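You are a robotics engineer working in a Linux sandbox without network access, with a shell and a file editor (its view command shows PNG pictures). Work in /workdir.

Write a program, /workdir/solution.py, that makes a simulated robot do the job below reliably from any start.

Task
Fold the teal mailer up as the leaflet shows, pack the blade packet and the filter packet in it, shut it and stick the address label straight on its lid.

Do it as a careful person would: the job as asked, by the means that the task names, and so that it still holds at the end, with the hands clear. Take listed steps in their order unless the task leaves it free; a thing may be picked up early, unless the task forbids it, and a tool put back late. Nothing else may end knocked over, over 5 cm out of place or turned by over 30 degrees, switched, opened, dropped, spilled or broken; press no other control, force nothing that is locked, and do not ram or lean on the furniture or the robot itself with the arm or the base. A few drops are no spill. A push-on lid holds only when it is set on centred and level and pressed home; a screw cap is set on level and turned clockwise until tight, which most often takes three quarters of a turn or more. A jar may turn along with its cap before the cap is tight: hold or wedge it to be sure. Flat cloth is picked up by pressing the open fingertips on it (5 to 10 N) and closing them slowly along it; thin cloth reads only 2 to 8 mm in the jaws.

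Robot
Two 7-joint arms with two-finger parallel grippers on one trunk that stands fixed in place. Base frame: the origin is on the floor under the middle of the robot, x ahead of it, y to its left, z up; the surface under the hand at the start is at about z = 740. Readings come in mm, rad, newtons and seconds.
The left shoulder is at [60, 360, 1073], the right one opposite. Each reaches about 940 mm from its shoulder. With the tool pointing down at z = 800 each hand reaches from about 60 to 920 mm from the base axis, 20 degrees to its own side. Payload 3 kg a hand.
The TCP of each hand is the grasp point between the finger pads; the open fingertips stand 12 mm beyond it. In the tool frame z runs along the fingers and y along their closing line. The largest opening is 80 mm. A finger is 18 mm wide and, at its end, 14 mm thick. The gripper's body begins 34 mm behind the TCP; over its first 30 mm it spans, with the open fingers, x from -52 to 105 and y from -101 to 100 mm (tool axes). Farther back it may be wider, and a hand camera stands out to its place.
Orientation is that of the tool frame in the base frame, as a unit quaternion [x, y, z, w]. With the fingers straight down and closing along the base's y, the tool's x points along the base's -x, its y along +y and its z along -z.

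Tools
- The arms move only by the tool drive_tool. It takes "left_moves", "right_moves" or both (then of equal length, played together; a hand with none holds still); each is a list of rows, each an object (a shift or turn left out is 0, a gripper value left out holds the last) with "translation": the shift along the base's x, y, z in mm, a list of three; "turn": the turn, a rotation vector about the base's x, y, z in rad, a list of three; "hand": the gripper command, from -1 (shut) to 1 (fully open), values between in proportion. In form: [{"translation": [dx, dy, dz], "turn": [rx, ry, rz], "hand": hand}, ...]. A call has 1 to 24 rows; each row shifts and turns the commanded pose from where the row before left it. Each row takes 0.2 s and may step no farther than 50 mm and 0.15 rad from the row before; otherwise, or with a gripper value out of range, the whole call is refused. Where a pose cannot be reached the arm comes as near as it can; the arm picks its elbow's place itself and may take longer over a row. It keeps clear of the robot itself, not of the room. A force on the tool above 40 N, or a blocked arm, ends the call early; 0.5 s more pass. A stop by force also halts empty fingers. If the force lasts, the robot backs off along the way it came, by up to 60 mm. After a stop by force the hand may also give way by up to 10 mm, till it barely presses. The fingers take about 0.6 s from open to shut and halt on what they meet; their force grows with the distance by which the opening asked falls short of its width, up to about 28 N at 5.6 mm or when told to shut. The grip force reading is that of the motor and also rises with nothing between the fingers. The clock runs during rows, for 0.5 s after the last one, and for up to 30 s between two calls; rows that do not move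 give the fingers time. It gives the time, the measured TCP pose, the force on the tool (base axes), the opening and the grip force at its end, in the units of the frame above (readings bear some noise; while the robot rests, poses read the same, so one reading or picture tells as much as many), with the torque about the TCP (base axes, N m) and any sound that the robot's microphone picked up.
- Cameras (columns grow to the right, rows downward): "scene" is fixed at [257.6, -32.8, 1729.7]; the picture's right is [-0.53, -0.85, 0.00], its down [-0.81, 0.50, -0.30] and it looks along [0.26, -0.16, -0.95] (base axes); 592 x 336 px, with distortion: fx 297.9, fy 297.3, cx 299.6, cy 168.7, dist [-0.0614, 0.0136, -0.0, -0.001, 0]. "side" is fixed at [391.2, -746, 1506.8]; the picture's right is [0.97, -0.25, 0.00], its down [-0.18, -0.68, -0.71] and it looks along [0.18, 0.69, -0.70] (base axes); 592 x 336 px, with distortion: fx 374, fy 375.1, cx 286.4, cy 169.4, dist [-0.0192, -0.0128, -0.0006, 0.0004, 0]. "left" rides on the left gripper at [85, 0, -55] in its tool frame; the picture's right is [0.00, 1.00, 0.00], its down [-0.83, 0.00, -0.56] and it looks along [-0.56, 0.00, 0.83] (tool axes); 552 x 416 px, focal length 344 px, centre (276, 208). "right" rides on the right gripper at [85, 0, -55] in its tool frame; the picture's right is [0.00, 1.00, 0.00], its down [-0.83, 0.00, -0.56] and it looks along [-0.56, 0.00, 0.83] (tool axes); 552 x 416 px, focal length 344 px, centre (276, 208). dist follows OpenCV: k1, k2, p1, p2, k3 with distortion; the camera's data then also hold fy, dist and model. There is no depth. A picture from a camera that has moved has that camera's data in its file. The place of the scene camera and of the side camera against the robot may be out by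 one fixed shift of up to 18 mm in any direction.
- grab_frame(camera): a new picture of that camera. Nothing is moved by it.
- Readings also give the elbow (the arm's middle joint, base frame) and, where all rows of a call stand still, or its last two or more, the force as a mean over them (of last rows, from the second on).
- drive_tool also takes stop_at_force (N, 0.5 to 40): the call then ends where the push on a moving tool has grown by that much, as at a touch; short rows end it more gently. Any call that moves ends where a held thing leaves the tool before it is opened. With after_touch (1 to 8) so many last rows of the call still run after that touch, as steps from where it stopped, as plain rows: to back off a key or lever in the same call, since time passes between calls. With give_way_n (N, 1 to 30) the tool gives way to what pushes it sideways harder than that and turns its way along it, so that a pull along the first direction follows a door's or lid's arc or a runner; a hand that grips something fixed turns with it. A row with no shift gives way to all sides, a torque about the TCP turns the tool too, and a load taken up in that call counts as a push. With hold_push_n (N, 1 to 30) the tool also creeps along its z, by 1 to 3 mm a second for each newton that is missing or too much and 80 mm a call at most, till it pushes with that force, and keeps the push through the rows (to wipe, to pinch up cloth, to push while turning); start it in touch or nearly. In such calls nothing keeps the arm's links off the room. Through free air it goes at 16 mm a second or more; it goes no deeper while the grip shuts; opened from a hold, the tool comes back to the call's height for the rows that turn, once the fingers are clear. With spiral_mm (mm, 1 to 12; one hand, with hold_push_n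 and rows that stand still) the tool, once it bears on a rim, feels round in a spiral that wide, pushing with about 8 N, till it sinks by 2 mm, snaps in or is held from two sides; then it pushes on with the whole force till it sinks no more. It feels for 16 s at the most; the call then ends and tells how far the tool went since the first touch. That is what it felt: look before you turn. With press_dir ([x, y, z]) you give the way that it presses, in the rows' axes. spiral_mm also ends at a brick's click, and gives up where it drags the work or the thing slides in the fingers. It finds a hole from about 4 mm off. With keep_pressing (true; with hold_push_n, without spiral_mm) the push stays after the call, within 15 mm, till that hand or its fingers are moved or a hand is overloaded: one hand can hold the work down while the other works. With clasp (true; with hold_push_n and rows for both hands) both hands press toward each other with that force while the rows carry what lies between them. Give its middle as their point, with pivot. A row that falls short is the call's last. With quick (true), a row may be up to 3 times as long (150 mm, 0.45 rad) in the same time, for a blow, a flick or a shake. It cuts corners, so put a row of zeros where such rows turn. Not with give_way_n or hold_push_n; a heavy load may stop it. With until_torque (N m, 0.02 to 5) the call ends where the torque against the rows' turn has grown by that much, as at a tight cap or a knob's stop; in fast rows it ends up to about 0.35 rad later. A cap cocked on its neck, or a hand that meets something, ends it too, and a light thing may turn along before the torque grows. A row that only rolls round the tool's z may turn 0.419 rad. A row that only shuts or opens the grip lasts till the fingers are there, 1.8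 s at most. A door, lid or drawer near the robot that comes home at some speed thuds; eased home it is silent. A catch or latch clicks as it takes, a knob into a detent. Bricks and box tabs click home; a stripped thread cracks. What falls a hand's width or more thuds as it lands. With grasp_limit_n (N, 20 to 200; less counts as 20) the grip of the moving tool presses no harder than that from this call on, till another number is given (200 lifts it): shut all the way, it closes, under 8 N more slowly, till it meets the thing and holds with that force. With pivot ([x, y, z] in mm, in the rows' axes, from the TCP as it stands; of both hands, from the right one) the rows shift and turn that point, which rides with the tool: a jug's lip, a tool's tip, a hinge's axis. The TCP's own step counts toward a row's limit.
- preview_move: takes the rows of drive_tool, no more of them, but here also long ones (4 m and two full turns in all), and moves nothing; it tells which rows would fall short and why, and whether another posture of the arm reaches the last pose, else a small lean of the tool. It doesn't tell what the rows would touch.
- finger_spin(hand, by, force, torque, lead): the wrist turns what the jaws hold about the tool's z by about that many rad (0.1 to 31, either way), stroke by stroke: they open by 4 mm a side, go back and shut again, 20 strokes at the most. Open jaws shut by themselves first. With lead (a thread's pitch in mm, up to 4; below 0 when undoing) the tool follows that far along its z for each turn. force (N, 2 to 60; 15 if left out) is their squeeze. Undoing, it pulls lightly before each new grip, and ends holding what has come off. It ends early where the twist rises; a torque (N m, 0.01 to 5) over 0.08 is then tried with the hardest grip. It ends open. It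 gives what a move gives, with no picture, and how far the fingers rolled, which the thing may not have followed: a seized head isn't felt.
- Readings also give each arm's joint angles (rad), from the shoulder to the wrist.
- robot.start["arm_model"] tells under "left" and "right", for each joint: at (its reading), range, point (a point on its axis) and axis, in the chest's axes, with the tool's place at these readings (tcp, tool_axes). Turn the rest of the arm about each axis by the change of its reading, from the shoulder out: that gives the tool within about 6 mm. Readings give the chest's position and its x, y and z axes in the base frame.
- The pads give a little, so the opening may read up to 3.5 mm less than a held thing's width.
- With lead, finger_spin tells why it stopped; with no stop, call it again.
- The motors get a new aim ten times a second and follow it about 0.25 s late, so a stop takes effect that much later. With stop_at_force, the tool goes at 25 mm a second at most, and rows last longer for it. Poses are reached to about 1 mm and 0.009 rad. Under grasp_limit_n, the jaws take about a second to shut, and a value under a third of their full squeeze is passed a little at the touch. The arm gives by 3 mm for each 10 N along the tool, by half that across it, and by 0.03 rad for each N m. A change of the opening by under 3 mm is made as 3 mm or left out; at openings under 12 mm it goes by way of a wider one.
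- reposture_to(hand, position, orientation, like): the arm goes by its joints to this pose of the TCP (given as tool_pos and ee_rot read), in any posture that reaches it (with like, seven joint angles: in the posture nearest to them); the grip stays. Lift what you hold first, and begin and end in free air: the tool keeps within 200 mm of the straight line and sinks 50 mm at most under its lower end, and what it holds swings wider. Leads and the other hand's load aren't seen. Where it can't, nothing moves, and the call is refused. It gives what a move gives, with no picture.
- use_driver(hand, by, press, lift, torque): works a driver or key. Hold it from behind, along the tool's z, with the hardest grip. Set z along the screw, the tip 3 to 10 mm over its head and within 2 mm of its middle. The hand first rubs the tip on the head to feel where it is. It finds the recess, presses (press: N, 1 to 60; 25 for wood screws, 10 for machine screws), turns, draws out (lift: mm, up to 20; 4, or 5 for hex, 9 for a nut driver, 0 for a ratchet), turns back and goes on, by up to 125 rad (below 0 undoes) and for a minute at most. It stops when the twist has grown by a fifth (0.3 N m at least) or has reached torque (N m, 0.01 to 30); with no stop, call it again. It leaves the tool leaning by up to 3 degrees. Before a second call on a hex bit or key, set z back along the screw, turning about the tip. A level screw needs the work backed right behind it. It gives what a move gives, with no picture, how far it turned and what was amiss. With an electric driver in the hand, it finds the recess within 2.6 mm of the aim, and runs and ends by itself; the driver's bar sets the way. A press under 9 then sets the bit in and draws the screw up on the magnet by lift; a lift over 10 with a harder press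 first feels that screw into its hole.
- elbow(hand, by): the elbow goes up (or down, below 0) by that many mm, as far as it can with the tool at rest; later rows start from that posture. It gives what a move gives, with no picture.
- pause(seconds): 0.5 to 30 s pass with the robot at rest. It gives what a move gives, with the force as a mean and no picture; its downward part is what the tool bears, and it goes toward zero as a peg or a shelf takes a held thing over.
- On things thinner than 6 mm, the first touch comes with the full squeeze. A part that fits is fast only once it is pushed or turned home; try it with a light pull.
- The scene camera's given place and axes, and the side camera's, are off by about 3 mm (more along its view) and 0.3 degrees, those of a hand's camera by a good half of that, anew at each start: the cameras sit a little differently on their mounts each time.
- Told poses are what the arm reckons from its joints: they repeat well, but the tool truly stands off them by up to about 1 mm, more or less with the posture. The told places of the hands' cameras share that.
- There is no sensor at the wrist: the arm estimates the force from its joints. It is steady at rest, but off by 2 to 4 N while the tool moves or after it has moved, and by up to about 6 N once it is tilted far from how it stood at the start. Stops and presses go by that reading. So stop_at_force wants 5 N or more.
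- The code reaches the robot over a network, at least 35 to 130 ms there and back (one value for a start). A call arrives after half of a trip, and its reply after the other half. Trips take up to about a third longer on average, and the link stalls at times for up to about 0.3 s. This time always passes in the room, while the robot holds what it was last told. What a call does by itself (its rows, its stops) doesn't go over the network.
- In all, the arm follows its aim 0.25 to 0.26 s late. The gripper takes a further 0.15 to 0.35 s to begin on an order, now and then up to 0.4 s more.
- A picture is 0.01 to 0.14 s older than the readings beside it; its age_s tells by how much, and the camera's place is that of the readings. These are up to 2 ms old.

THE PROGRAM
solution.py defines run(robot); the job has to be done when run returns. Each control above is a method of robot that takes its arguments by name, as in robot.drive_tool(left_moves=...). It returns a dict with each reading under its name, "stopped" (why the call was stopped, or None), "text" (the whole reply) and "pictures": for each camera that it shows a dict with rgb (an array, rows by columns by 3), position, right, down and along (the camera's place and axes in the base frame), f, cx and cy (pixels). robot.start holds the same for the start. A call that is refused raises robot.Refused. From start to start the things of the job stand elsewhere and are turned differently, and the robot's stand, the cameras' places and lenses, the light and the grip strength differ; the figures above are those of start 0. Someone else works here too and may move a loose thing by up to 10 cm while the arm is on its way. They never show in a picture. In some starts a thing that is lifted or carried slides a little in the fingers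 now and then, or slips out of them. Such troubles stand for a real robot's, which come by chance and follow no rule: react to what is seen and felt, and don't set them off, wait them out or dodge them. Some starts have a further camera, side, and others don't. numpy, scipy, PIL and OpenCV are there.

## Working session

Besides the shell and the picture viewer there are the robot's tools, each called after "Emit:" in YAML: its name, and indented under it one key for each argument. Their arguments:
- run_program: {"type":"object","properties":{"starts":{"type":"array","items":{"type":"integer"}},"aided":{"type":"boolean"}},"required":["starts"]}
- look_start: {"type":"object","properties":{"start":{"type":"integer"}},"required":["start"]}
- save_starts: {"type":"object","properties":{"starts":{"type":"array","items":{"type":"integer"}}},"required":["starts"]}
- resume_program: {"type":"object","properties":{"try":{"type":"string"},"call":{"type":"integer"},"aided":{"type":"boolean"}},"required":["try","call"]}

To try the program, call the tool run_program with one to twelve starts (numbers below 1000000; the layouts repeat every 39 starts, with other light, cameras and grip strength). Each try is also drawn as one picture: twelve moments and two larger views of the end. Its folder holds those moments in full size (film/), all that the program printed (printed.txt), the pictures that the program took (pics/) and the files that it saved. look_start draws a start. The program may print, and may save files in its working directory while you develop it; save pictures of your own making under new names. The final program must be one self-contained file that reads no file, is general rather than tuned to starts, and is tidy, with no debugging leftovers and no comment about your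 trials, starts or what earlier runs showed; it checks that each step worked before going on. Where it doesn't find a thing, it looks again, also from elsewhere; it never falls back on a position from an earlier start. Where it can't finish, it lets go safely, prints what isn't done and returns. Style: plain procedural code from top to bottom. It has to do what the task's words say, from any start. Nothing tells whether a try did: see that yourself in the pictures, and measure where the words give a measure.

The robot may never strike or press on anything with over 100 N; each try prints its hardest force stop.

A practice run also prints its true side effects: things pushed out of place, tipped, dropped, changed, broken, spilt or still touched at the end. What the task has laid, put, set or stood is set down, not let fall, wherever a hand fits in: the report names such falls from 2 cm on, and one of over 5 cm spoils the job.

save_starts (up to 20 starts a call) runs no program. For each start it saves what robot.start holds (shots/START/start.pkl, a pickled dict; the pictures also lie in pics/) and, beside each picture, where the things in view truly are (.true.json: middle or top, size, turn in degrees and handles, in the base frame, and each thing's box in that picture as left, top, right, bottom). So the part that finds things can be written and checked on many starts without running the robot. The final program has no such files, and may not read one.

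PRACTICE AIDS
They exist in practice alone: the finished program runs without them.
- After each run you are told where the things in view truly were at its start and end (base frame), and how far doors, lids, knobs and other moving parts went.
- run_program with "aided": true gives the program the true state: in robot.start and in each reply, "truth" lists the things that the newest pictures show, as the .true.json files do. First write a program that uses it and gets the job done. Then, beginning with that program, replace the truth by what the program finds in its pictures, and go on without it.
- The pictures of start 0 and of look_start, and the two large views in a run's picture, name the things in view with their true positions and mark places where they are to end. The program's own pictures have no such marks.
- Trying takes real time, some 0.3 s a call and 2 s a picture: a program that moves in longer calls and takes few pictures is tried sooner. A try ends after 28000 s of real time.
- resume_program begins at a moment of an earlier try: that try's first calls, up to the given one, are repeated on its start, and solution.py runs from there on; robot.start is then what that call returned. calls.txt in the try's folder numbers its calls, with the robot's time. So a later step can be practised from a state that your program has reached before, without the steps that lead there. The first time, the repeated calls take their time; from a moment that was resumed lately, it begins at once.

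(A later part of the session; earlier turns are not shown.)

```bash
cd /workdir; tools/pr 014 | cut -c1-170 | tail -22; tools/pr 027 | sed -n 1,14p | cut -c1-170; sed -n '/^def hand_parts/,/^def /p' tools/geom.py
```

```text
#1 th120 | l[-35 -36 42] F[-2 -3 1] g0.0 | box[-1 0 1] y-90.0 t0 | fw=119
#2    rel | l[-35 -90 29] F[-1 -0 0] g0.0 | box[-1 0 1] y-90.0 t0 | fw=65
#4 th120 | l[-35 -35 42] F[-1 -3 1] g0.0 | box[-1 0 1] y-90.0 t0 | fw=120
#5    rel | l[-35 -91 29] F[-1 1 2] g0.0 | box[-1 0 1] y-90.0 t0 | fw=70
#6 th140 | l[-35 -23 32] F[-2 -7 6] g0.0 | box[-1 0 1] y-90.0 t0 | fw=137 lfe=-4 rfe=-4
#7    rel | l[-35 -90 28] F[-0 -1 3] g0.0 | box[-1 0 1] y-90.0 t0 | fw=76 lfe=-1 rfe=-1
#8 th155 | l[-35 -19 29] F[-2 -14 13] g0.0 | box[-1 0 1] y-90.0 t0 | fw=145 lfe=-22 rfe=-22
#9    rel | l[-35 -88 32] F[-0 0 2] g0.0 | box[-1 0 1] y-90.0 t0 | fw=81 lfe=-8 rfe=-8
#10 th165 | l[-35 -17 26] F[-6 -13 18] g0.0 | box[-1 0 1] y-90.0 t0 | fw=151 lfe=-41 rfe=-41
#11    rel | l[-35 -85 35] F[-0 0 2] g0.0 | box[-1 0 1] y-90.0 t0 | fw=85 lfe=-24 rfe=-24
#12 th165 | l[-35 -16 23] F[-5 -12 15] g0.0 | box[-1 0 1] y-90.0 t0 | fw=156 lfe=-59 rfe=-61
#13    rel | l[-36 -85 35] F[-0 -1 1] g0.0 | box[-1 0 1] y-90.0 t0 | fw=88 lfe=-27 rfe=-28
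#14 th173 | l[-35 -15 22] F[-4 -14 23] g0.0 | box[-1 0 1] y-90.0 t0 | fw=157 lfe=-59 rfe=-65
#15    rel | l[-35 -85 35] F[-1 1 1] g0.0 | box[-1 0 1] y-90.0 t0 | fw=90 lfe=-29 rfe=-31
#16 wait | l[-35 -85 35] F[-1 2 1] g0.0 | box[-1 0 1] y-90.0 t0 | fw=90 lfe=-29 rfe=-31
6.5 .down | l[-149 74 0] F[-1 -2 3] g0.0 | r[149 74 0] F[-1 -1 4] g0.0 | box[0 0 1] y-90.0 t0 | 
7.5 .in | l[-145 70 0] F[-5 3 5] g0.0 | r[145 70 0] F[1 2 4] g0.0 | box[0 0 1] y-90.0 t0 | 
11.5 pushed | l[-143 66 0] F[-1 0 3] g0.0 | r[144 68 0] F[9 3 5] g0.0 | box[1 -1 1] y-90.0 t0 | 
31.0 held | l[-30 -136 90] F[-1 -0 1] g0.0 | r[10 27 8] F[7 -9 24] g79.9 | box[0 0 1] y-90.0 t0 | 
36.8 fw 60 | l[-30 -88 36] F[-1 -4 -1] g0.0 | r[10 29 10] F[5 -6 23] g79.9 | box[-1 2 7] y-90.0 t6 | bw=6 fw=41
40.0 fw 137 | l[-29 -23 36] F[0 -1 3] g0.0 | r[10 29 8] F[4 -2 24] g79.9 | box[-1 2 1] y-90.0 t0 | fw=133
59.5 fw 75 | l[-30 -75 44] F[-0 1 2] g0.0 | r[10 30 8] F[4 -1 23] g79.9 | box[-1 2 1] y-90.0 t0 | fw=79
  SHORT right [  0.2  -0.5 -11] 0.007 []
61.0 up | l[-70 -115 164] F[0 -1 1] g0.0 | r[11 27 117] F[3 0 -4] g79.9 | box[-1 2 2] y-90.0 t0 | fw=79
75.5 pinched | r[-50 -60 30] F[-0 0 -0] g2.6 | box[0 -6 1] y-90.0 t0 | fw=90
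78.0 lifted | r[-49 -60 209] F[-0 2 -2] g2.6 | box[0 -16 151] y-90.0 t34 | fw=56
87.1 turned | r[-50 -59 210] F[1 0 -0] g2.6 | box[0 -14 151] y90.0 t35 | fw=56
90.5 set | r[-50 -59 30] F[1 -2 0] g2.6 | box[1 -5 2] y90.0 t0 | fw=90 row=3 rwt=6
93.5 free | r[-50 -59 109] F[-1 -0 -2] g39.6 | box[0 -5 4] y90.0 t1 | fw=79 rwt=3
def hand_parts(g):
    P={}
    for s,n in((1,'f+'),(-1,'f-')):
        P[n+'tip']=box((-9,9),(s*g/2,s*(g/2+14)),(-6,12))
        P[n+'mid']=np.r_[box((-7,7),(s*(g/2+5),s*(g/2+6)),(6,)),box((-8.6,8.6),(s*(g/2+7),s*(g/2+13.6)),(-6,)),box((-10.5,10.5),(s*(g/2+10),s*(g/2+26)),(-24,-37))]
    P['body']=np.r_[box((-12,12),(-95,95),(-34,)),box((-21,21),(-103,103),(-45,)),box((-21,21),(-97,97),(-100,)),box((-32,32),(-25,25),(-100,))]
    P['block']=box((-52,-24),(-20,20),(-38,-80))
    c=box((-13,13),(-16,16),(-13,13)); P['cam']=Rot.from_rotvec([0,-0.597,0]).apply(c)+[87,0,-60]
    P['stalk']=np.r_[box((22,),(-6,6),(-80,-92)),box((76,),(-6,6),(-60,-72))]
    P['wrist']=cyl(45,-100,-215)
    return P
def slab(poly,t=1.5): return np.array([[x,y,z] for x,y in poly for z in(-t,t)],float)
```

```bash
cd /workdir && cat dev/lib.py
```

```text
import numpy as np, cv2, json, os
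from scipy.spatial.transform import Rotation as Rot, Slerp
S={}
HANDS=('left','right')
def A(*x): return np.array(x,float)
def unit(v): v=np.array(v,float); return v/np.linalg.norm(v)
def init(robot):
    S['robot']=robot; S['pressed']=set(); note(robot.start); S['grip']={'left':None,'right':None}
    sync()
def note(r):
    if 'left_tool_pos' in r: S['last']=r
    if 'truth' in r: S['truth']=r['truth']
    S['ncall']=S.get('ncall',-1)+1
    return r
def meas(h):
    r=S['last']; return np.array(r[h+'_tool_pos'],float),Rot.from_quat(r[h+'_ee_rot'])
def sync(hs=HANDS):
    for h in hs: S[h]=meas(h)
def force(h): return np.array(S['last'][h+'_ft_force'])
def T(name):
    for t in S['truth']:
        if t['name']==name or t['name']=='teal mailer '+name: return t
def angles():
    return ' '.join('%s=%.0f'%(''.join(w[0] for w in t['name'].split()[2:]) if t['name']!='teal mailer lid' else 'lid',t['now']) for t in sorted(S['truth'],key=lambda t:t['name']) if 'now' in t and 'mailer' in t['name'] and abs(t['now'])>2.5)
def set_frame(c,yaw):
    S['c']=A(c[0],c[1],740); S['Rm']=Rot.from_euler('z',yaw,degrees=True)
def W(p): return S['c']+S['Rm'].apply(p)
def M(p): return S['Rm'].inv().apply(np.array(p)-S['c'])
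def ori(z,x):
    "tool orientation in the mailer frame from approach z and rough x"
    z=unit(z); x=np.array(x,float); x=unit(x-z*(x@z))
    return Rot.from_matrix(np.c_[x,np.cross(z,x),z])
def pose(p,R,tip=(0,0,0)):
    "base-frame TCP pose that puts the tool point tip at mailer point p"
    Rw=S['Rm']*R
    return W(p)-Rw.apply(tip),Rw
def rows_for(h,wps,ns):
    p,R=S[h]; rows=[]
    for w,n in zip(wps,ns):
        if w is None: rows+=[{} for _ in range(n)]; continue
        dp=(w[0]-p)/n; dv=(w[1]*R.inv()).as_rotvec()/n
        for i in range(n):
            row={'translation':dp.tolist(),'turn':dv.tolist()}
            if len(w)>2 and w[2] is not None: row['hand']=float(np.clip(w[2]/40-1,-1,1))
            rows.append(row)
        p,R=w[0],w[1]
    return rows,(p,R)
def move(left=None,right=None,step=40,turn=0.13,hold=0,quiet=False,**kw):
    plan={h:(w if isinstance(w,list) else [w]) for h,w in(('left',left),('right',right)) if w is not None}
    m=max(len(w) for w in plan.values()); ns=[1]*m
    for h,wps in plan.items():
        wps+=[None]*(m-len(wps)); p,R=S[h]
        for i,w in enumerate(wps):
            if w is None: continue
            ns[i]=max(ns[i],int(np.ceil(np.linalg.norm(w[0]-p)/step)),int(np.ceil((w[1]*R.inv()).magnitude()/turn))); p,R=w[0],w[1]
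    rows={};end={}
    for h in plan: rows[h],end[h]=rows_for(h,plan[h],ns); rows[h]+=[{}]*hold
    N=sum(ns)+hold
    for k in range(0,N,24):
        r=note(S['robot'].drive_tool(**{h+'_moves':rows[h][k:k+24] for h in plan},**kw))
        if r['stopped'] or 'out of reach' in r['text']: break
    if r['stopped']:
        sync(plan); print('  STOP',r['stopped'][:70]); S['stops']=S.get('stops',0)+1
        if S['stops']>2: show('abort'); raise SystemExit
    elif 'out of reach' in r['text']:
        sync(plan); print('  REACH',extra(r)); show('abort'); raise SystemExit
    else:
        for h in plan:
            S[h]=end[h]
            if h in S['pressed'] and np.linalg.norm(force(h))<6 and not kw.get('hold_push_n'): S['pressed'].discard(h); sync([h])
    for h in plan:
        e=meas(h)[0]-S[h][0]; a=(meas(h)[1]*S[h][1].inv()).magnitude()
        if np.linalg.norm(e)>4 or a>0.04: print('  SHORT',h,np.round(S['Rm'].inv().apply(e),1),round(a,3),extra(r)) if not quiet else None
    if 'sound' in r['text']: print('  ',extra(r))
    return r
def extra(r):
    return [l for l in r['text'].split('\n') if not l.startswith(('stops so far','stopped in','time:','left_','right_','chest ','left joints allow','right joints allow'))]
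def show(tag='',hs=HANDS):
    s=tag
    for h in hs:
        p,R=meas(h); s+=' | %s tip%s F%s g%.1f'%(h[0],np.round(M(p+R.apply([0,0,12])),1).tolist(),np.round(S['Rm'].inv().apply(force(h)),1).tolist(),S['last'][h+'_finger_gap'])
    if S.get('q'): s+=' q'+' '.join(str(np.round(S['last'][h+'_joint angles'],1)) for h in HANDS)
    m=T('teal mailer')
    if m: s+=' | box%s y%s t%s'%(np.round(M(m['centre'])).astype(int).tolist(),m['yaw'],m['tilt'])
    print('%.1f'%S['last']['time'],s,'|',angles())
    with open('log.jsonl','a') as f: f.write(json.dumps({'tag':tag,'n':S['ncall'],'truth':S.get('truth'),'c':S['c'].tolist(),'Rm':S['Rm'].as_quat().tolist(),**{k:v for k,v in S['last'].items() if k.startswith(('left_','right_'))}})+'\n')
def pic(c):
    return note(S['robot'].grab_frame(camera=c))
def pause(t=0.5): return note(S['robot'].pause(seconds=t))
def lean(deg,az):
    "approach vector of a tool whose body leans deg towards azimuth az"
    d,a=np.radians(deg),np.radians(az); return A(-np.sin(d)*np.cos(a),-np.sin(d)*np.sin(a),-np.cos(d))
TIP=A(0,0,12)
def refit():
    "frame from the truth"
    m=T('teal mailer'); yaw=m['yaw']
    for n,s in(('right outer wall',1),('left outer wall',-1)):
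        pass
    a,b=T('right outer wall'),T('left outer wall')
    if a and b:
        d=np.array(a['pivot'])-b['pivot']; yaw=np.degrees(np.arctan2(d[1],d[0]))
    set_frame(m['centre'],yaw)
def ang(n):
    t=T(n); return t['now'] if t else None
def press(h,n,dirn=(0,0,-1),rows=4,keep=False):
    r=note(S['robot'].drive_tool(**{h+'_moves':[{}]*rows},hold_push_n=n,press_dir=S['Rm'].apply(dirn).tolist(),keep_pressing=keep))
    if r['stopped'] or extra(r): print('  press',r['stopped'],extra(r))
    sync([h]); S['pressed'].add(h); return r
def tipat(p,n,R,g=0):
    "pose with the fingertips' end face centred over p and just touching the plane through p that is pushed along n"
    n=unit(n); k=R.inv().apply(n); h=9*abs(k[0])+(14+g/2)*abs(k[1])
    return pose(np.array(p,float)-n*h,R,TIP)
def rectp(u0,u1,v0,v1): return [(u0,v0),(u1,v0),(u1,v1),(u0,v1)]
PAN={'base':(None,None,None,rectp(-87,87,-53,53)),
 'fw':('base',(0,-54),(-1,0),rectp(-85,85,-112,-55)),
 'bw':('base',(0,54),(1,0),rectp(-85,85,55,111)),
 'lid':('bw',(0,112),(1,0),rectp(-77,77,113,216)),
 'tf':('lid',(0,216.6),(1,0),[(-72,218),(72,218),(72,252),(58,267),(-58,267),(-72,252)])}
for s,n in((1,'r'),(-1,'l')):
    mir=lambda p:[(s*x,y) for x,y in p]
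    PAN[n+'fe']=('fw',(s*85,0),(0,-s),mir([(86,-57),(133,-57),(133,-95),(110,-108),(86,-110)]))
    PAN[n+'be']=('bw',(s*85,0),(0,-s),mir([(86,57),(133,57),(133,95),(110,108),(86,110)]))
    PAN[n+'ow']=('base',(s*88.2,0),(0,-s),mir(rectp(89,146,-55,55)))
    PAN[n+'wt']=(n+'ow',(s*146.3,0),(0,-s),mir(rectp(146.3,153.1,-51,51)))
    PAN[n+'iw']=(n+'wt',(s*153.1,0),(0,-s),mir([(154,-51),(208,-47),(208,47),(154,51)]))
    PAN[n+'lw']=('lid',(s*77,0),(0,-s),mir([(78,114),(90,118),(100,124),(112,138),(125,161),(125,195),(78,210)]))
def frame(name,ang):
    par,pv,ax,_=PAN[name]
    if par is None: return Rot.identity(),A(0,0,1.5)
    R0,t0=frame(par,ang); R=Rot.from_rotvec(np.radians(ang.get(name,0))*A(*ax,0)); p=A(*pv,0)
    return R0*R,t0+R0.apply(p-R.apply(p))
def finger_points(g=0):
    P=[]
    for z in np.arange(12,-25,-1.5):
        w=14+max(0,-6-z)*12/18; d=9+max(0,-6-z)/9
        P+=[(x*d,y*(w+g/2),z-12) for x in np.linspace(-1,1,7) for y in np.linspace(-1,1,9) if abs(x)==1 or abs(y)==1]
    return np.array(P)
def touch(name,ang,spot,R,face=-1,gap=0):
    "fingertip position (mailer frame) that just touches the panel's outer (-1) or inner (+1) face with its centre over spot"
    Rp,tp=frame(name,ang); Q=(Rp.inv()*R).apply(finger_points())+A(*spot,0)
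    poly=np.array(PAN[name][3],np.float32)
    on=[cv2.pointPolygonTest(poly,(float(q[0]),float(q[1])),False)>=0 for q in Q]
    return tp+Rp.apply(A(*spot,face*(1.5+gap+(-face*Q[on,2]).max())))
def at(p,R,g=None): return (*pose(p,R,TIP),g)
def tip(h):
    p,R=S[h]; return M(p+R.apply(TIP))
def rot(h): return S['Rm'].inv()*S[h][1]
def shift(h,d,g=None): return (S[h][0]+S['Rm'].apply(d),S[h][1],g)
DOWN=ori([0,0,-1],[0,-1,0])
def hold(h,p,R,n=20,g=None,keep=True):
    "press on the card under fingertip position p"
    low=R.apply(finger_points(S['last'][h+'_finger_gap'] if g is None else g))[:,2].min()
    move(**{h:at(A(p[0],p[1],3-low+3),R,g)},step=25)
    press(h,n,rows=6,keep=keep)
def drag(h,c,yaw,n=8):
    "slide the pressed blank to centre c, yaw"
    p,R=tip(h),rot(h); set_frame(c,yaw)
    move(**{h:at(p,R)},step=8,turn=0.05,hold_push_n=n,press_dir=[0,0,-1],quiet=True); sync([h])

OUT={'left':-1,'right':1}
def side(h): return OUT[h]*(1 if S['Rm'].apply([1,0,0])[1]<0 else -1)
def yaw(): return S['Rm'].as_euler('zyx',degrees=True)[0]
OTHER={'left':'right','right':'left'}
def tool(cam,lean=0,toward=0,s=1):
    "camera azimuth, lean and its azimuth in the mailer frame; s=-1 mirrors"
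    if s<0: cam,toward=180-cam,180-toward
    c,t=np.radians([cam,toward])
    return Rot.from_rotvec(np.radians(lean)*A(-np.sin(t),np.cos(t),0))*ori([0,0,-1],[np.cos(c),np.sin(c),0])
HOME=Rot.from_quat([0,1,0,0])
def split(h,R):
    "swing and twist from the home orientation, the twist within the wrist's range"
    x,y,z,w=(R*HOME.inv()).as_quat(); t=2*np.arctan2(z,w)*OUT[h]; t=((t+2.1)%(2*np.pi)-2.1)*OUT[h]
    return (R*HOME.inv()*Rot.from_rotvec([0,0,-t])).as_rotvec(),t
def swing(h,w):
    "waypoints to w that turn the wrist the way it can go"
    (p0,R0),(p1,R1)=S[h],w[:2]; (a0,t0),(a1,t1)=split(h,R0),split(h,R1)
    n=int(max(np.linalg.norm(p1-p0)/45,(abs(t1-t0)+np.linalg.norm(a1-a0))/0.14))+1
    return [(p0+k*(p1-p0),Rot.from_rotvec(a0+k*(a1-a0))*Rot.from_rotvec([0,0,t0+k*(t1-t0)])*HOME,w[2]) for k in np.arange(1,n+1)/n]
def fly(**plan): return move(**{h:swing(h,w) for h,w in plan.items()},step=48,turn=0.148)
def turned(h,pivot,rotvec,g=None):
    Q=Rot.from_rotvec(np.radians(rotvec)); return at(A(*pivot)+Q.apply(tip(h)-pivot),Q*rot(h),g)
```

```bash
cd /workdir && cat dev/ops.py && cat dev/d.py && cat tools/mk && cat tools/pr && ls runs | tail -40
```

```text
def slide(n=5,**plan):
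    move(**plan,step=5,turn=0.05,hold_push_n=n,press_dir=[0,0,-1],quiet=True); sync(plan); S['pressed']|=set(plan)
def pn(h,k): return 'lr'[side(h)>0]+k
def point(name,ang,spot,off=0):
    R,t=frame(name,ang); return t+R.apply(A(*spot,off))
def to_edge(c,yw):
    e=1 if yw<0 else -1
    R={h:ori([0,0,-1],[-side(h),0,0]) for h in HANDS}
    corner={h:A(side(h)*143.5,69*e,0) for h in HANDS}
    off={h:A(side(h)*6,6*e,0) for h in HANDS}
    fly(**{h:at(corner[h]+off[h]+A(0,0,120),R[h],0) for h in HANDS})
    move(**{h:at(corner[h]+off[h]+A(0,0,2.5),R[h],0) for h in HANDS},step=20)
    r=note(S['robot'].drive_tool(left_moves=[{}]*5,right_moves=[{}]*5,hold_push_n=5,press_dir=[0,0,-1])); sync(); show('.down')
    def here(h): return at(A(*corner[h][:2],tip(h)[2]),R[h])
    slide(**{h:here(h) for h in HANDS}); show('.in')
    c0,y0=S['c'][:2].copy(),yaw(); way={h:[] for h in HANDS}
    for k in np.linspace(0,1,5)[1:]:
        set_frame(c0+k*(A(*c)-c0),y0+k*(yw-y0))
        for h in HANDS: way[h].append(here(h))
    slide(**way); show('pushed')
    move(**{h:[shift(h,off[h]*0.4+A(0,0,5)),shift(h,A(0,0,100))] for h in HANDS})
def hold_card(h,p,R,g,n=24,like=None):
    low=R.apply(finger_points(g))[:,2].min(); z=3-low
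    arrive(h,A(*p,z+90),R,g,like) if like else fly(**{h:at(A(*p,z+90),R,g)})
    move(**{h:at(A(*p,z+22),R)},step=25); move(**{h:at(A(*p,z+2),R)},step=4); press(h,n,rows=6,keep=True)
def sweep(h,name,st,spot,R,a,b,step=12,hold=2):
    move(**{h:[at(touch(name,{**st,name:t},spot,R),R) for t in np.linspace(a,b,int(abs(a-b)/9)+2)]},step=step,hold=hold); show('%s %d'%(name,b))
def fold_at_edge(name):
    e,crease,tipv,top,back=(-1,-54,-112,137,82) if name=='fw' else (1,216.6,268,176,70)
    Rh=ori(lean(42,-90*e),[0,e,0]); Rf=ori(lean(44,90*e),[0,-e,0]); u=32*side('left')
    fly(left=at(A(u,tipv+e*23,90),Rf,0))
    hold_card('right',(12*side('right'),crease-e*back),Rh,80); show('held')
    move(left=[at(A(u,tipv+e*23,-18),Rf),at(A(u,tipv-e*9,-20),Rf)],step=15)
    spot=(u,tipv-e*12)
    def sw(a,b): move(left=[at(touch(name,{name:t},spot,Rf),Rf) for t in np.linspace(a,b,int(abs(a-b)/8)+2)],step=10,hold=2); show('%s %d'%(name,b))
    sw(0,60); sw(60,top); pause(16); sw(top,top*0.55)
    move(left=[shift('left',[0,25*e,10]),shift('left',[40*side('left'),40*e,120])],right=[shift('right',[0,0,30]),shift('right',[0,0,120])]); show('up')
def let_go(h,g=40):
    move(**{h:shift(h,[0,0,0],g)},hold=3); move(**{h:shift(h,-rot(h).apply([0,0,80]))})
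def repose(h,w,like):
    note(S['robot'].reposture_to(hand=h,position=w[0].tolist(),orientation=w[1].as_quat().tolist(),like=like)); sync([h])
def park(h): rise(h); repose(h,(A(520,-OUT[h]*300,1000),HOME),[-1.0,-0.3,1.1,2.4,0.4,0.9,-0.1])
def rise(h,z=200):
    if tip(h)[2]<z-20: move(**{h:shift(h,[0,0,z-tip(h)[2]])},step=48)
def arrive(h,p,R,g,like,out=60):
    rise(h); repose(h,at(A(p[0]+side(h)*out,p[1],200),R),like); move(**{h:at(p,R,g)},step=48)
def turn_round(h,name,c,yw):
    park(OTHER[h]); s=side(h); R=tool(180,0,0,s)
    p=A(-s*50,-60,30) if name=='fw' else A(-s*40,212,24)
    fly(**{h:at(p+A(0,0,90),R,44)}); move(**{h:at(p,R)},step=20); move(**{h:at(p,R,0)},hold=4); show('pinched',[h])
    up=A(0,0,180); move(**{h:at(p+up,R)},step=20); show('lifted',[h])
    mid=A(0,45,0); m0,y0=W(mid),yaw(); set_frame(c,yw); m1=W(mid); y1=y0+((yw-y0)*OUT[h])%360*OUT[h]; way=[]
    for k in np.linspace(0,1,13)[1:]:
        y=y0+k*(y1-y0); set_frame(m0+k*(m1-m0)-Rot.from_euler('z',y,degrees=True).apply(mid),y); way.append(at(p+up,R))
    move(**{h:way},step=25,turn=0.1,hold=3); show('turned',[h])
    move(**{h:at(p,R)},step=15,hold=2); show('set',[h]); let_go(h); show('free',[h])
def about_u(d): return Rot.from_rotvec([np.radians(d),0,0])
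def pinch_tuck(h,u,lean=20,tf=104,like=[-0.6,0.5,1.0,2.4,-0.3,0.4,-1.0]):
    s=side(h); R=about_u(tf-90)*tool(0,lean,0,s); p=point('tf',{'tf':tf},(s*u,240))
    arrive(h,p-R.apply([0,0,90]),R,44,like); move(**{h:at(p,R)},step=20)
    move(**{h:at(p,R,0)},hold=4); show('.pinched',[h])
def wing(h):
    s=side(h); o=OTHER[h]; n=pn(h,'lw'); Rh=tool(180,46,0,s)
    fly(**{h:at(A(s*190,150,140),tool(180,30,0,s),0)})
    pinch_tuck(o,20); flat=turned(o,(0,216.6,1.5),(8,0,0))
    move(**{o:shift(o,[0,0,45]),h:at(A(s*160,180,60),Rh)},step=15); show('lift')
    move(**{h:[at(A(s*150,180,10),Rh),at(A(s*111,180,10),Rh)]},step=12)
    move(**{o:flat},step=5); press(o,14,keep=True); show('down')
    def way(a,b): return [at(touch(n,{n:t},(s*114,np.interp(t,[40,90],[180,166])),Rh),Rh) for t in np.linspace(a,b,int(abs(a-b)/9)+2)]
    move(**{h:way(45,100)},step=12); show('100'); move(**{h:way(100,156)},step=12); show('156'); pause(12); move(**{h:way(156,90)},step=15)
    move(**{h:[shift(h,[s*20,0,10]),shift(h,[s*50,0,100])]}); show('up')
def back_wall(edge,y,d=35,hv=-31):
    pinch_tuck('left',15,22,96,[-0.8,0.7,1.3,2.4,-1.2,0.3,0.0]); carry('left',(edge+112+d,y),90,6)
    hold_card('right',(6*side('right'),hv),tool(-90,18,-175),0,22,[-0.6,0.7,1.1,2.0,-0.8,1.0,-2.3]); show('held')
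    p0,R0=tip('left')-A(0,216.6,1.5),rot('left'); v0=M(meas('right')[0]+meas('right')[1].apply(TIP))[1]
    def grip(t,lam,turn):
        Q=Rot.from_rotvec([np.radians(turn),0,0]); return at(point('lid',{'bw':t,'lid':lam-t},(0,216.6))+Q.apply(p0),Q*R0)
    def cam(t): return -np.degrees(np.arctan2(58*np.sin(np.radians(t)),58+d-58*np.cos(np.radians(t))))
    move(left=[grip(t,cam(t),k) for t,k in((4,-4),(8,-8),(12,-12),(16,-15),(20,-17))],step=2,hold_push_n=7,press_dir=[0,0,-1],quiet=True); sync(['left']); S['pressed'].add('left'); show('seesaw')
    move(left=[grip(t,l,k) for t,l,k in((30,-30,-20),(45,-30,-22),(60,-27,-24))],step=4,hold=1); show('tent')
    move(left=[grip(t,l,k) for t,l,k in((80,-21,-24),(100,-12,-22),(120,-2,-16),(134,6,-12))],step=8); show("134")
    move(left=[grip(t,l,k) for t,l,k in((148,13,-8),(163,19,-6))],step=3,hold=1)
    for i in range(4):
        p,R=meas('left'); Q=S['Rm'].inv()*R*R0.inv()
        P=M(p+R.apply(TIP))-Q.apply(p0)-A(0,54+M(meas('right')[0]+meas('right')[1].apply(TIP))[1]-v0,1.5); r=np.hypot(P[1],P[2])
        t=np.degrees(np.arctan2(P[2],P[1])+np.arccos(np.clip((58**2+r*r-104.6**2)/(116*r),-1,1))); show('over %.0f'%t)
        if t>160: break
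        move(left=shift('left',-A(0,0.94,0.34)*min(5,(164-t)*0.8)),step=2,hold=1)
    pause(15); show('dwelt')
    move(left=[grip(t,l,k) for t,l,k in((140,10,-8),(120,2,-8),(100,-2,-8),(84,-2,-6))],step=10,hold=2); show('back')
    let_go('left'); move(right=shift('right',[0,0,110]),step=25); show('free')
def pinch_front(h,u=56,lean=26,fw=87):
    s=side(h); R=about_u(90-fw)*tool(0,lean,0,s); p=point('fw',{'fw':fw},(s*u,-88))
    arrive(h,p-R.apply([0,0,85]),R,44,[-0.7,0.6,1.1,2.1,-0.2,0.7,-1.3]); move(**{h:at(p,R)},step=20)
    move(**{h:at(p,R,0)},hold=4); show('.pinched',[h])
def carry(h,c,yw,up=25):
    p,R=tip(h),rot(h); way=[at(p+A(0,0,up),R)]; set_frame(c,yw)
    move(**{h:way+[at(p+A(0,0,up),R)]},step=20,hold=1); move(**{h:at(p,R)},step=8,hold=2); show('carried',[h])
def back_ear(h,k=0.15):
    s=side(h); n=pn(h,'be'); bw=86
    def grip(a,g=None):
        Rp,tp=frame(n,{'bw':bw,n:a}); R=ori(Rp.apply([-s*k,-1,0]),Rp.apply([s,0,0]))
        return at(tp+Rp.apply([s*114,91,0]),R,g)
    p,R,_=grip(0); p,R=M(p+R.apply(TIP))+A(0,8,0),S['Rm'].inv()*R; arrive(h,p+A(0,0,80),R,56,[-0.7,0.3,0.9,2.4,0,0.5,-1.2]); move(**{h:at(p,R)},step=20); move(**{h:grip(0,0)},hold=4); show('.ear0',[h])
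    move(**{h:[grip(a) for a in np.linspace(0,135,10)[1:]]},hold=2); show('ear',[h]); pause(4)
    move(**{h:[grip(a) for a in(120,105,90,80)]}); move(**{h:shift(h,[0,0,0],24)},hold=3); move(**{h:shift(h,[0,0,70])}); show('.ear up',[h])
def front_ear(h):
    s=side(h); n=pn(h,'fe'); R=tool(-90,10,0,s); st={'fw':87}
    P=[touch(n,{**st,n:a},(s*122,-87),R,gap=(6 if a==0 else 0)) for a in(0,15,30,45,60,75,90,105,120,135)]
    fly(**{h:at(P[0]+A(0,0,80),R,0)}); move(**{h:at(P[0],R)},step=25); show('.ear0',[h])
    move(**{h:[at(p,R) for p in P[1:]]},step=12,hold=2); show('ear',[h]); pause(3)
    move(**{h:[at(p,R) for p in P[-2:3:-1]]+[at(P[4]+A(s*4,0,70),R)]},step=20); show('.ear up',[h])
def flap(h,far=208):
    s=side(h); o=OTHER[h]; v=-8
    def corner(u,z,lean=0,g=0):
        k=np.radians(lean); return at(A(s*(u+(14+g/2)*np.cos(k)),v,z-(14+g/2)*np.sin(k)),tool(-90,lean,0,s),g)
    def arc(r,a,lean): return corner(88+r*np.cos(np.radians(a)),r*np.sin(np.radians(a)),lean)
    fly(**{h:corner(225,125,41)})
    flat=(*S[o],None)
    move(**{o:turned(o,(-s*far,0,0),(0,-s*np.degrees((120 if far>100 else 108)/(far+208)),0)),h:corner(222,66,41)},step=12)
    move(**{h:arc(107,38,41)},step=12); show('tilt')
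    move(**{o:flat},step=5); press(o,8,rows=4,keep=True); show('.down')
    move(**{h:[arc(104,a,41*(90-a)/52) for a in np.linspace(46,90,6)]},step=12); show('raised')
    roll(h)
def roll(h,v=-8):
    s=side(h); R=tool(-90,0,0,s)
    def on(u,z,g): return at(A(s*u,v,z),R,g)
    def face(u,z,g): return on(u+g/2,z,g)
    if S.get('old',1):
        move(**{h:[face(86,98,10),face(69,85,26),face(56,68,42)]},step=6); show('over')
        move(**{h:[face(56,50,42),face(62,36,34),face(69,28,26)]},step=5); show('down')
    else:
        move(**{h:[face(92,84,0),face(84,76,10),face(77,68,18),face(73,60,22)]},step=4,hold=4); show('over')
        move(**{h:[face(73,54,22),face(73,48,22)]},step=2); show('half')
        move(**{h:[face(72,38,22),face(69,28,26)]},step=4); show('down')
    move(**{h:on(82,21,26)},step=3,hold=2); show('.a',[h])
    move(**{h:on(82,20,16)},hold=3); show('.b',[h])
    move(**{h:on(84.5,20,0)},hold=3); show('.c',[h])
    move(**{h:on(84,20,13)},hold=3); press(h,12); show('.d',[h])
    move(**{h:shift(h,[0,0,0],7)},hold=3); press(h,20); show('.e',[h])
    move(**{h:shift(h,[0,0,0],14)},hold=3); press(h,20); show('shut',[h])
    move(**{h:shift(h,[0,0,4],24)},hold=3); move(**{h:shift(h,[0,0,80])}); show('off')
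def run(robot):
    init(robot); pic('scene'); refit(); edge=465; S["q"]=0
    park('left'); park('right')
    back_wall(edge,-60); park('left'); park('right'); pic('scene'); refit(); show('bw')
    pinch_front('right'); carry('right',(570,-90),90,8); press('right',10,keep=True); show('held')
    back_ear('left'); front_ear('left'); flap('left'); let_go('right')
    if (ang('right wall top') or 90)<80: return
    park('left'); park('right');  pic('scene'); refit(); pinch_front('left',52); carry('left',(570,0),90); press('left',10,keep=True); back_ear('right'); front_ear('right'); flap('right',88); let_go('left')
    park('left'); park('right'); pic('side'); pic('scene'); show('end')
#!/bin/bash
cd /workdir; cat dev/lib.py dev/ops.py $1 > solution.py; python3 -m py_compile solution.py
#!/bin/bash
# print the last run's output, short
d=$(ls -d /workdir/runs/*/ | tail -1); [ -n "$1" ] && d=$(ls -d /workdir/runs/$1*/)
sed 's/ q\[[^]]*\] \[[^]]*\]//; s/\.[0-9]\([],]\)/\1/g; s/, / /g; s/ tip//g' $d/printed.txt | cut -c1-200
003_start31
004_start31
005_start31
006_start31
007_start31
008_start31
009_start31
010_start31
011_start31
012_start31
013_start31
014_start31
015_start31
016_start31
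017_start31
018_start31
019_start31
020_start31
021_start31
022_start31
023_start31
024_start31
025_start31
026_start31
027_start31
028_start31
029_start31
030_start31
031_start31
032_start31
033_start31
034_start31
035_start31
```

```bash
cd /workdir; ls dev tools; cat dev/c.py 2>/dev/null | head -40
```

```text
dev:
a.py
b.py
c.py
d.py
e1.py
e2.py
e3.py
e4.py
e5.py
lib.py
ops.py

tools:
dry.py
geo.py
geom.py
kin.py
mk
mont.py
post.py
pr
rect.py
sim.py
summ.py
top.py
def hold_flap(h):
    s=SIDE[h]; R=tool(0,15,0,s)
    fly(**{h:at(A(s*170,0,110),R,70)}); move(**{h:at(A(s*170,0,9),R)},step=25); press(h,22,rows=5,keep=True)
def front_ear(h):
    s=SIDE[h]; n=h[0]+'fe'; R=tool(-90,10,0,s); st={'fw':86}
    P=[touch(n,{**st,n:a},(s*122,-87),R,gap=(6 if a==0 else 0)) for a in(0,15,30,45,60,75,90,105,120,135)]
    fly(**{h:at(P[0]+A(0,0,80),R,0)}); move(**{h:at(P[0],R)},step=25); show('.ear0',[h])
    move(**{h:[at(p,R) for p in P[1:]]},step=12,hold=2); show('ear',[h])
    move(**{h:[at(p,R) for p in P[-2:3:-1]]+[at(P[4]+A(s*4,0,70),R)]},step=20); show('.ear up',[h])
def pinch_front(h,u):
    s=SIDE[h]; R=tool(0,0,0,s)
    fly(**{h:at(A(s*u,-60,120),R,40)}); move(**{h:[at(A(s*u,-60,36),R)]},step=20)
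    move(**{h:at(A(s*u,-60,36),R,0)},hold=4); move(**{h:at(A(s*u,-56.5,36),tool(0,4,-90,s),0)},step=2); show('.pinched',[h])
def flap(h,far=208):
    s=SIDE[h]; o=OTHER[h]; v=-10
    def corner(u,z,lean=0,g=0):
        k=np.radians(lean); return at(A(s*(u+(14+g/2)*np.cos(k)),v,z-(14+g/2)*np.sin(k)),tool(-90,lean,0,s),g)
    def arc(r,a,lean): return corner(88+r*np.cos(np.radians(a)),r*np.sin(np.radians(a)),lean)
    fly(**{h:corner(225,110,45)})
    flat=(*S[o],None)
    move(**{o:turned(o,(-s*far,0,0),(0,-s*np.degrees(95/(far+208)),0)),h:corner(222,55,45)},step=12)
    move(**{h:arc(106,31,45)},step=12); show('tilt'); pic('side')
    move(**{o:flat},step=5); press(o,8,rows=4,keep=True); show('down')
    move(**{h:[arc(104,a,45*(90-a)/60) for a in np.linspace(40,90,6)]},step=12); show('raised')
    way=[corner(72,98,0,10),corner(55,85,0,26),corner(42,68,0,42)]
    move(**{h:way},step=6); show('over')
    move(**{h:[corner(42,50,0,42),corner(48,36,0,34),corner(55,28,0,26)]},step=5); show('down')
    move(**{h:[corner(65,26,0,12),corner(71,26,0,0)]},step=2,hold=5); show('shut')
    move(**{h:corner(60,26,0,22)},hold=3); move(**{h:shift(h,[0,0,80])}); show('off')
def run(robot):
    init(robot); refit()
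    if robot.start['time']>1:
        robot.reposture_to(hand='left',position=[480,200,930],orientation=[0,1,0,0],like=[.2,.3,.1,1.9,0,1,.35]); pause(); sync()
    pinch_front('right',62); press('right',10,keep=True); front_ear('left'); flap('left')
    move(left=at(A(-150,-10,130),tool(-90),0)); move(right=shift('right',[0,0,0],30),hold=3); show('free'); pic('left'); pic('side')
    move(right=shift('right',[0,0,90])); show('free')
    hold_flap('right'); move(left=at(A(-20,-30,120),tool(-90),0)); move(left=at(A(-20,-30,42),tool(-90)),step=20)
    for v in (-53,-57,-61): move(left=at(A(-20,v,42),tool(-90)),step=3,hold=3); show('.open',['left'])
    move(left=at(A(-20,-40,42),tool(-90)),step=10,hold=3); show('.back',['left'])
    move(left=at(A(-20,0,170),tool(-90))); pic('left')
```

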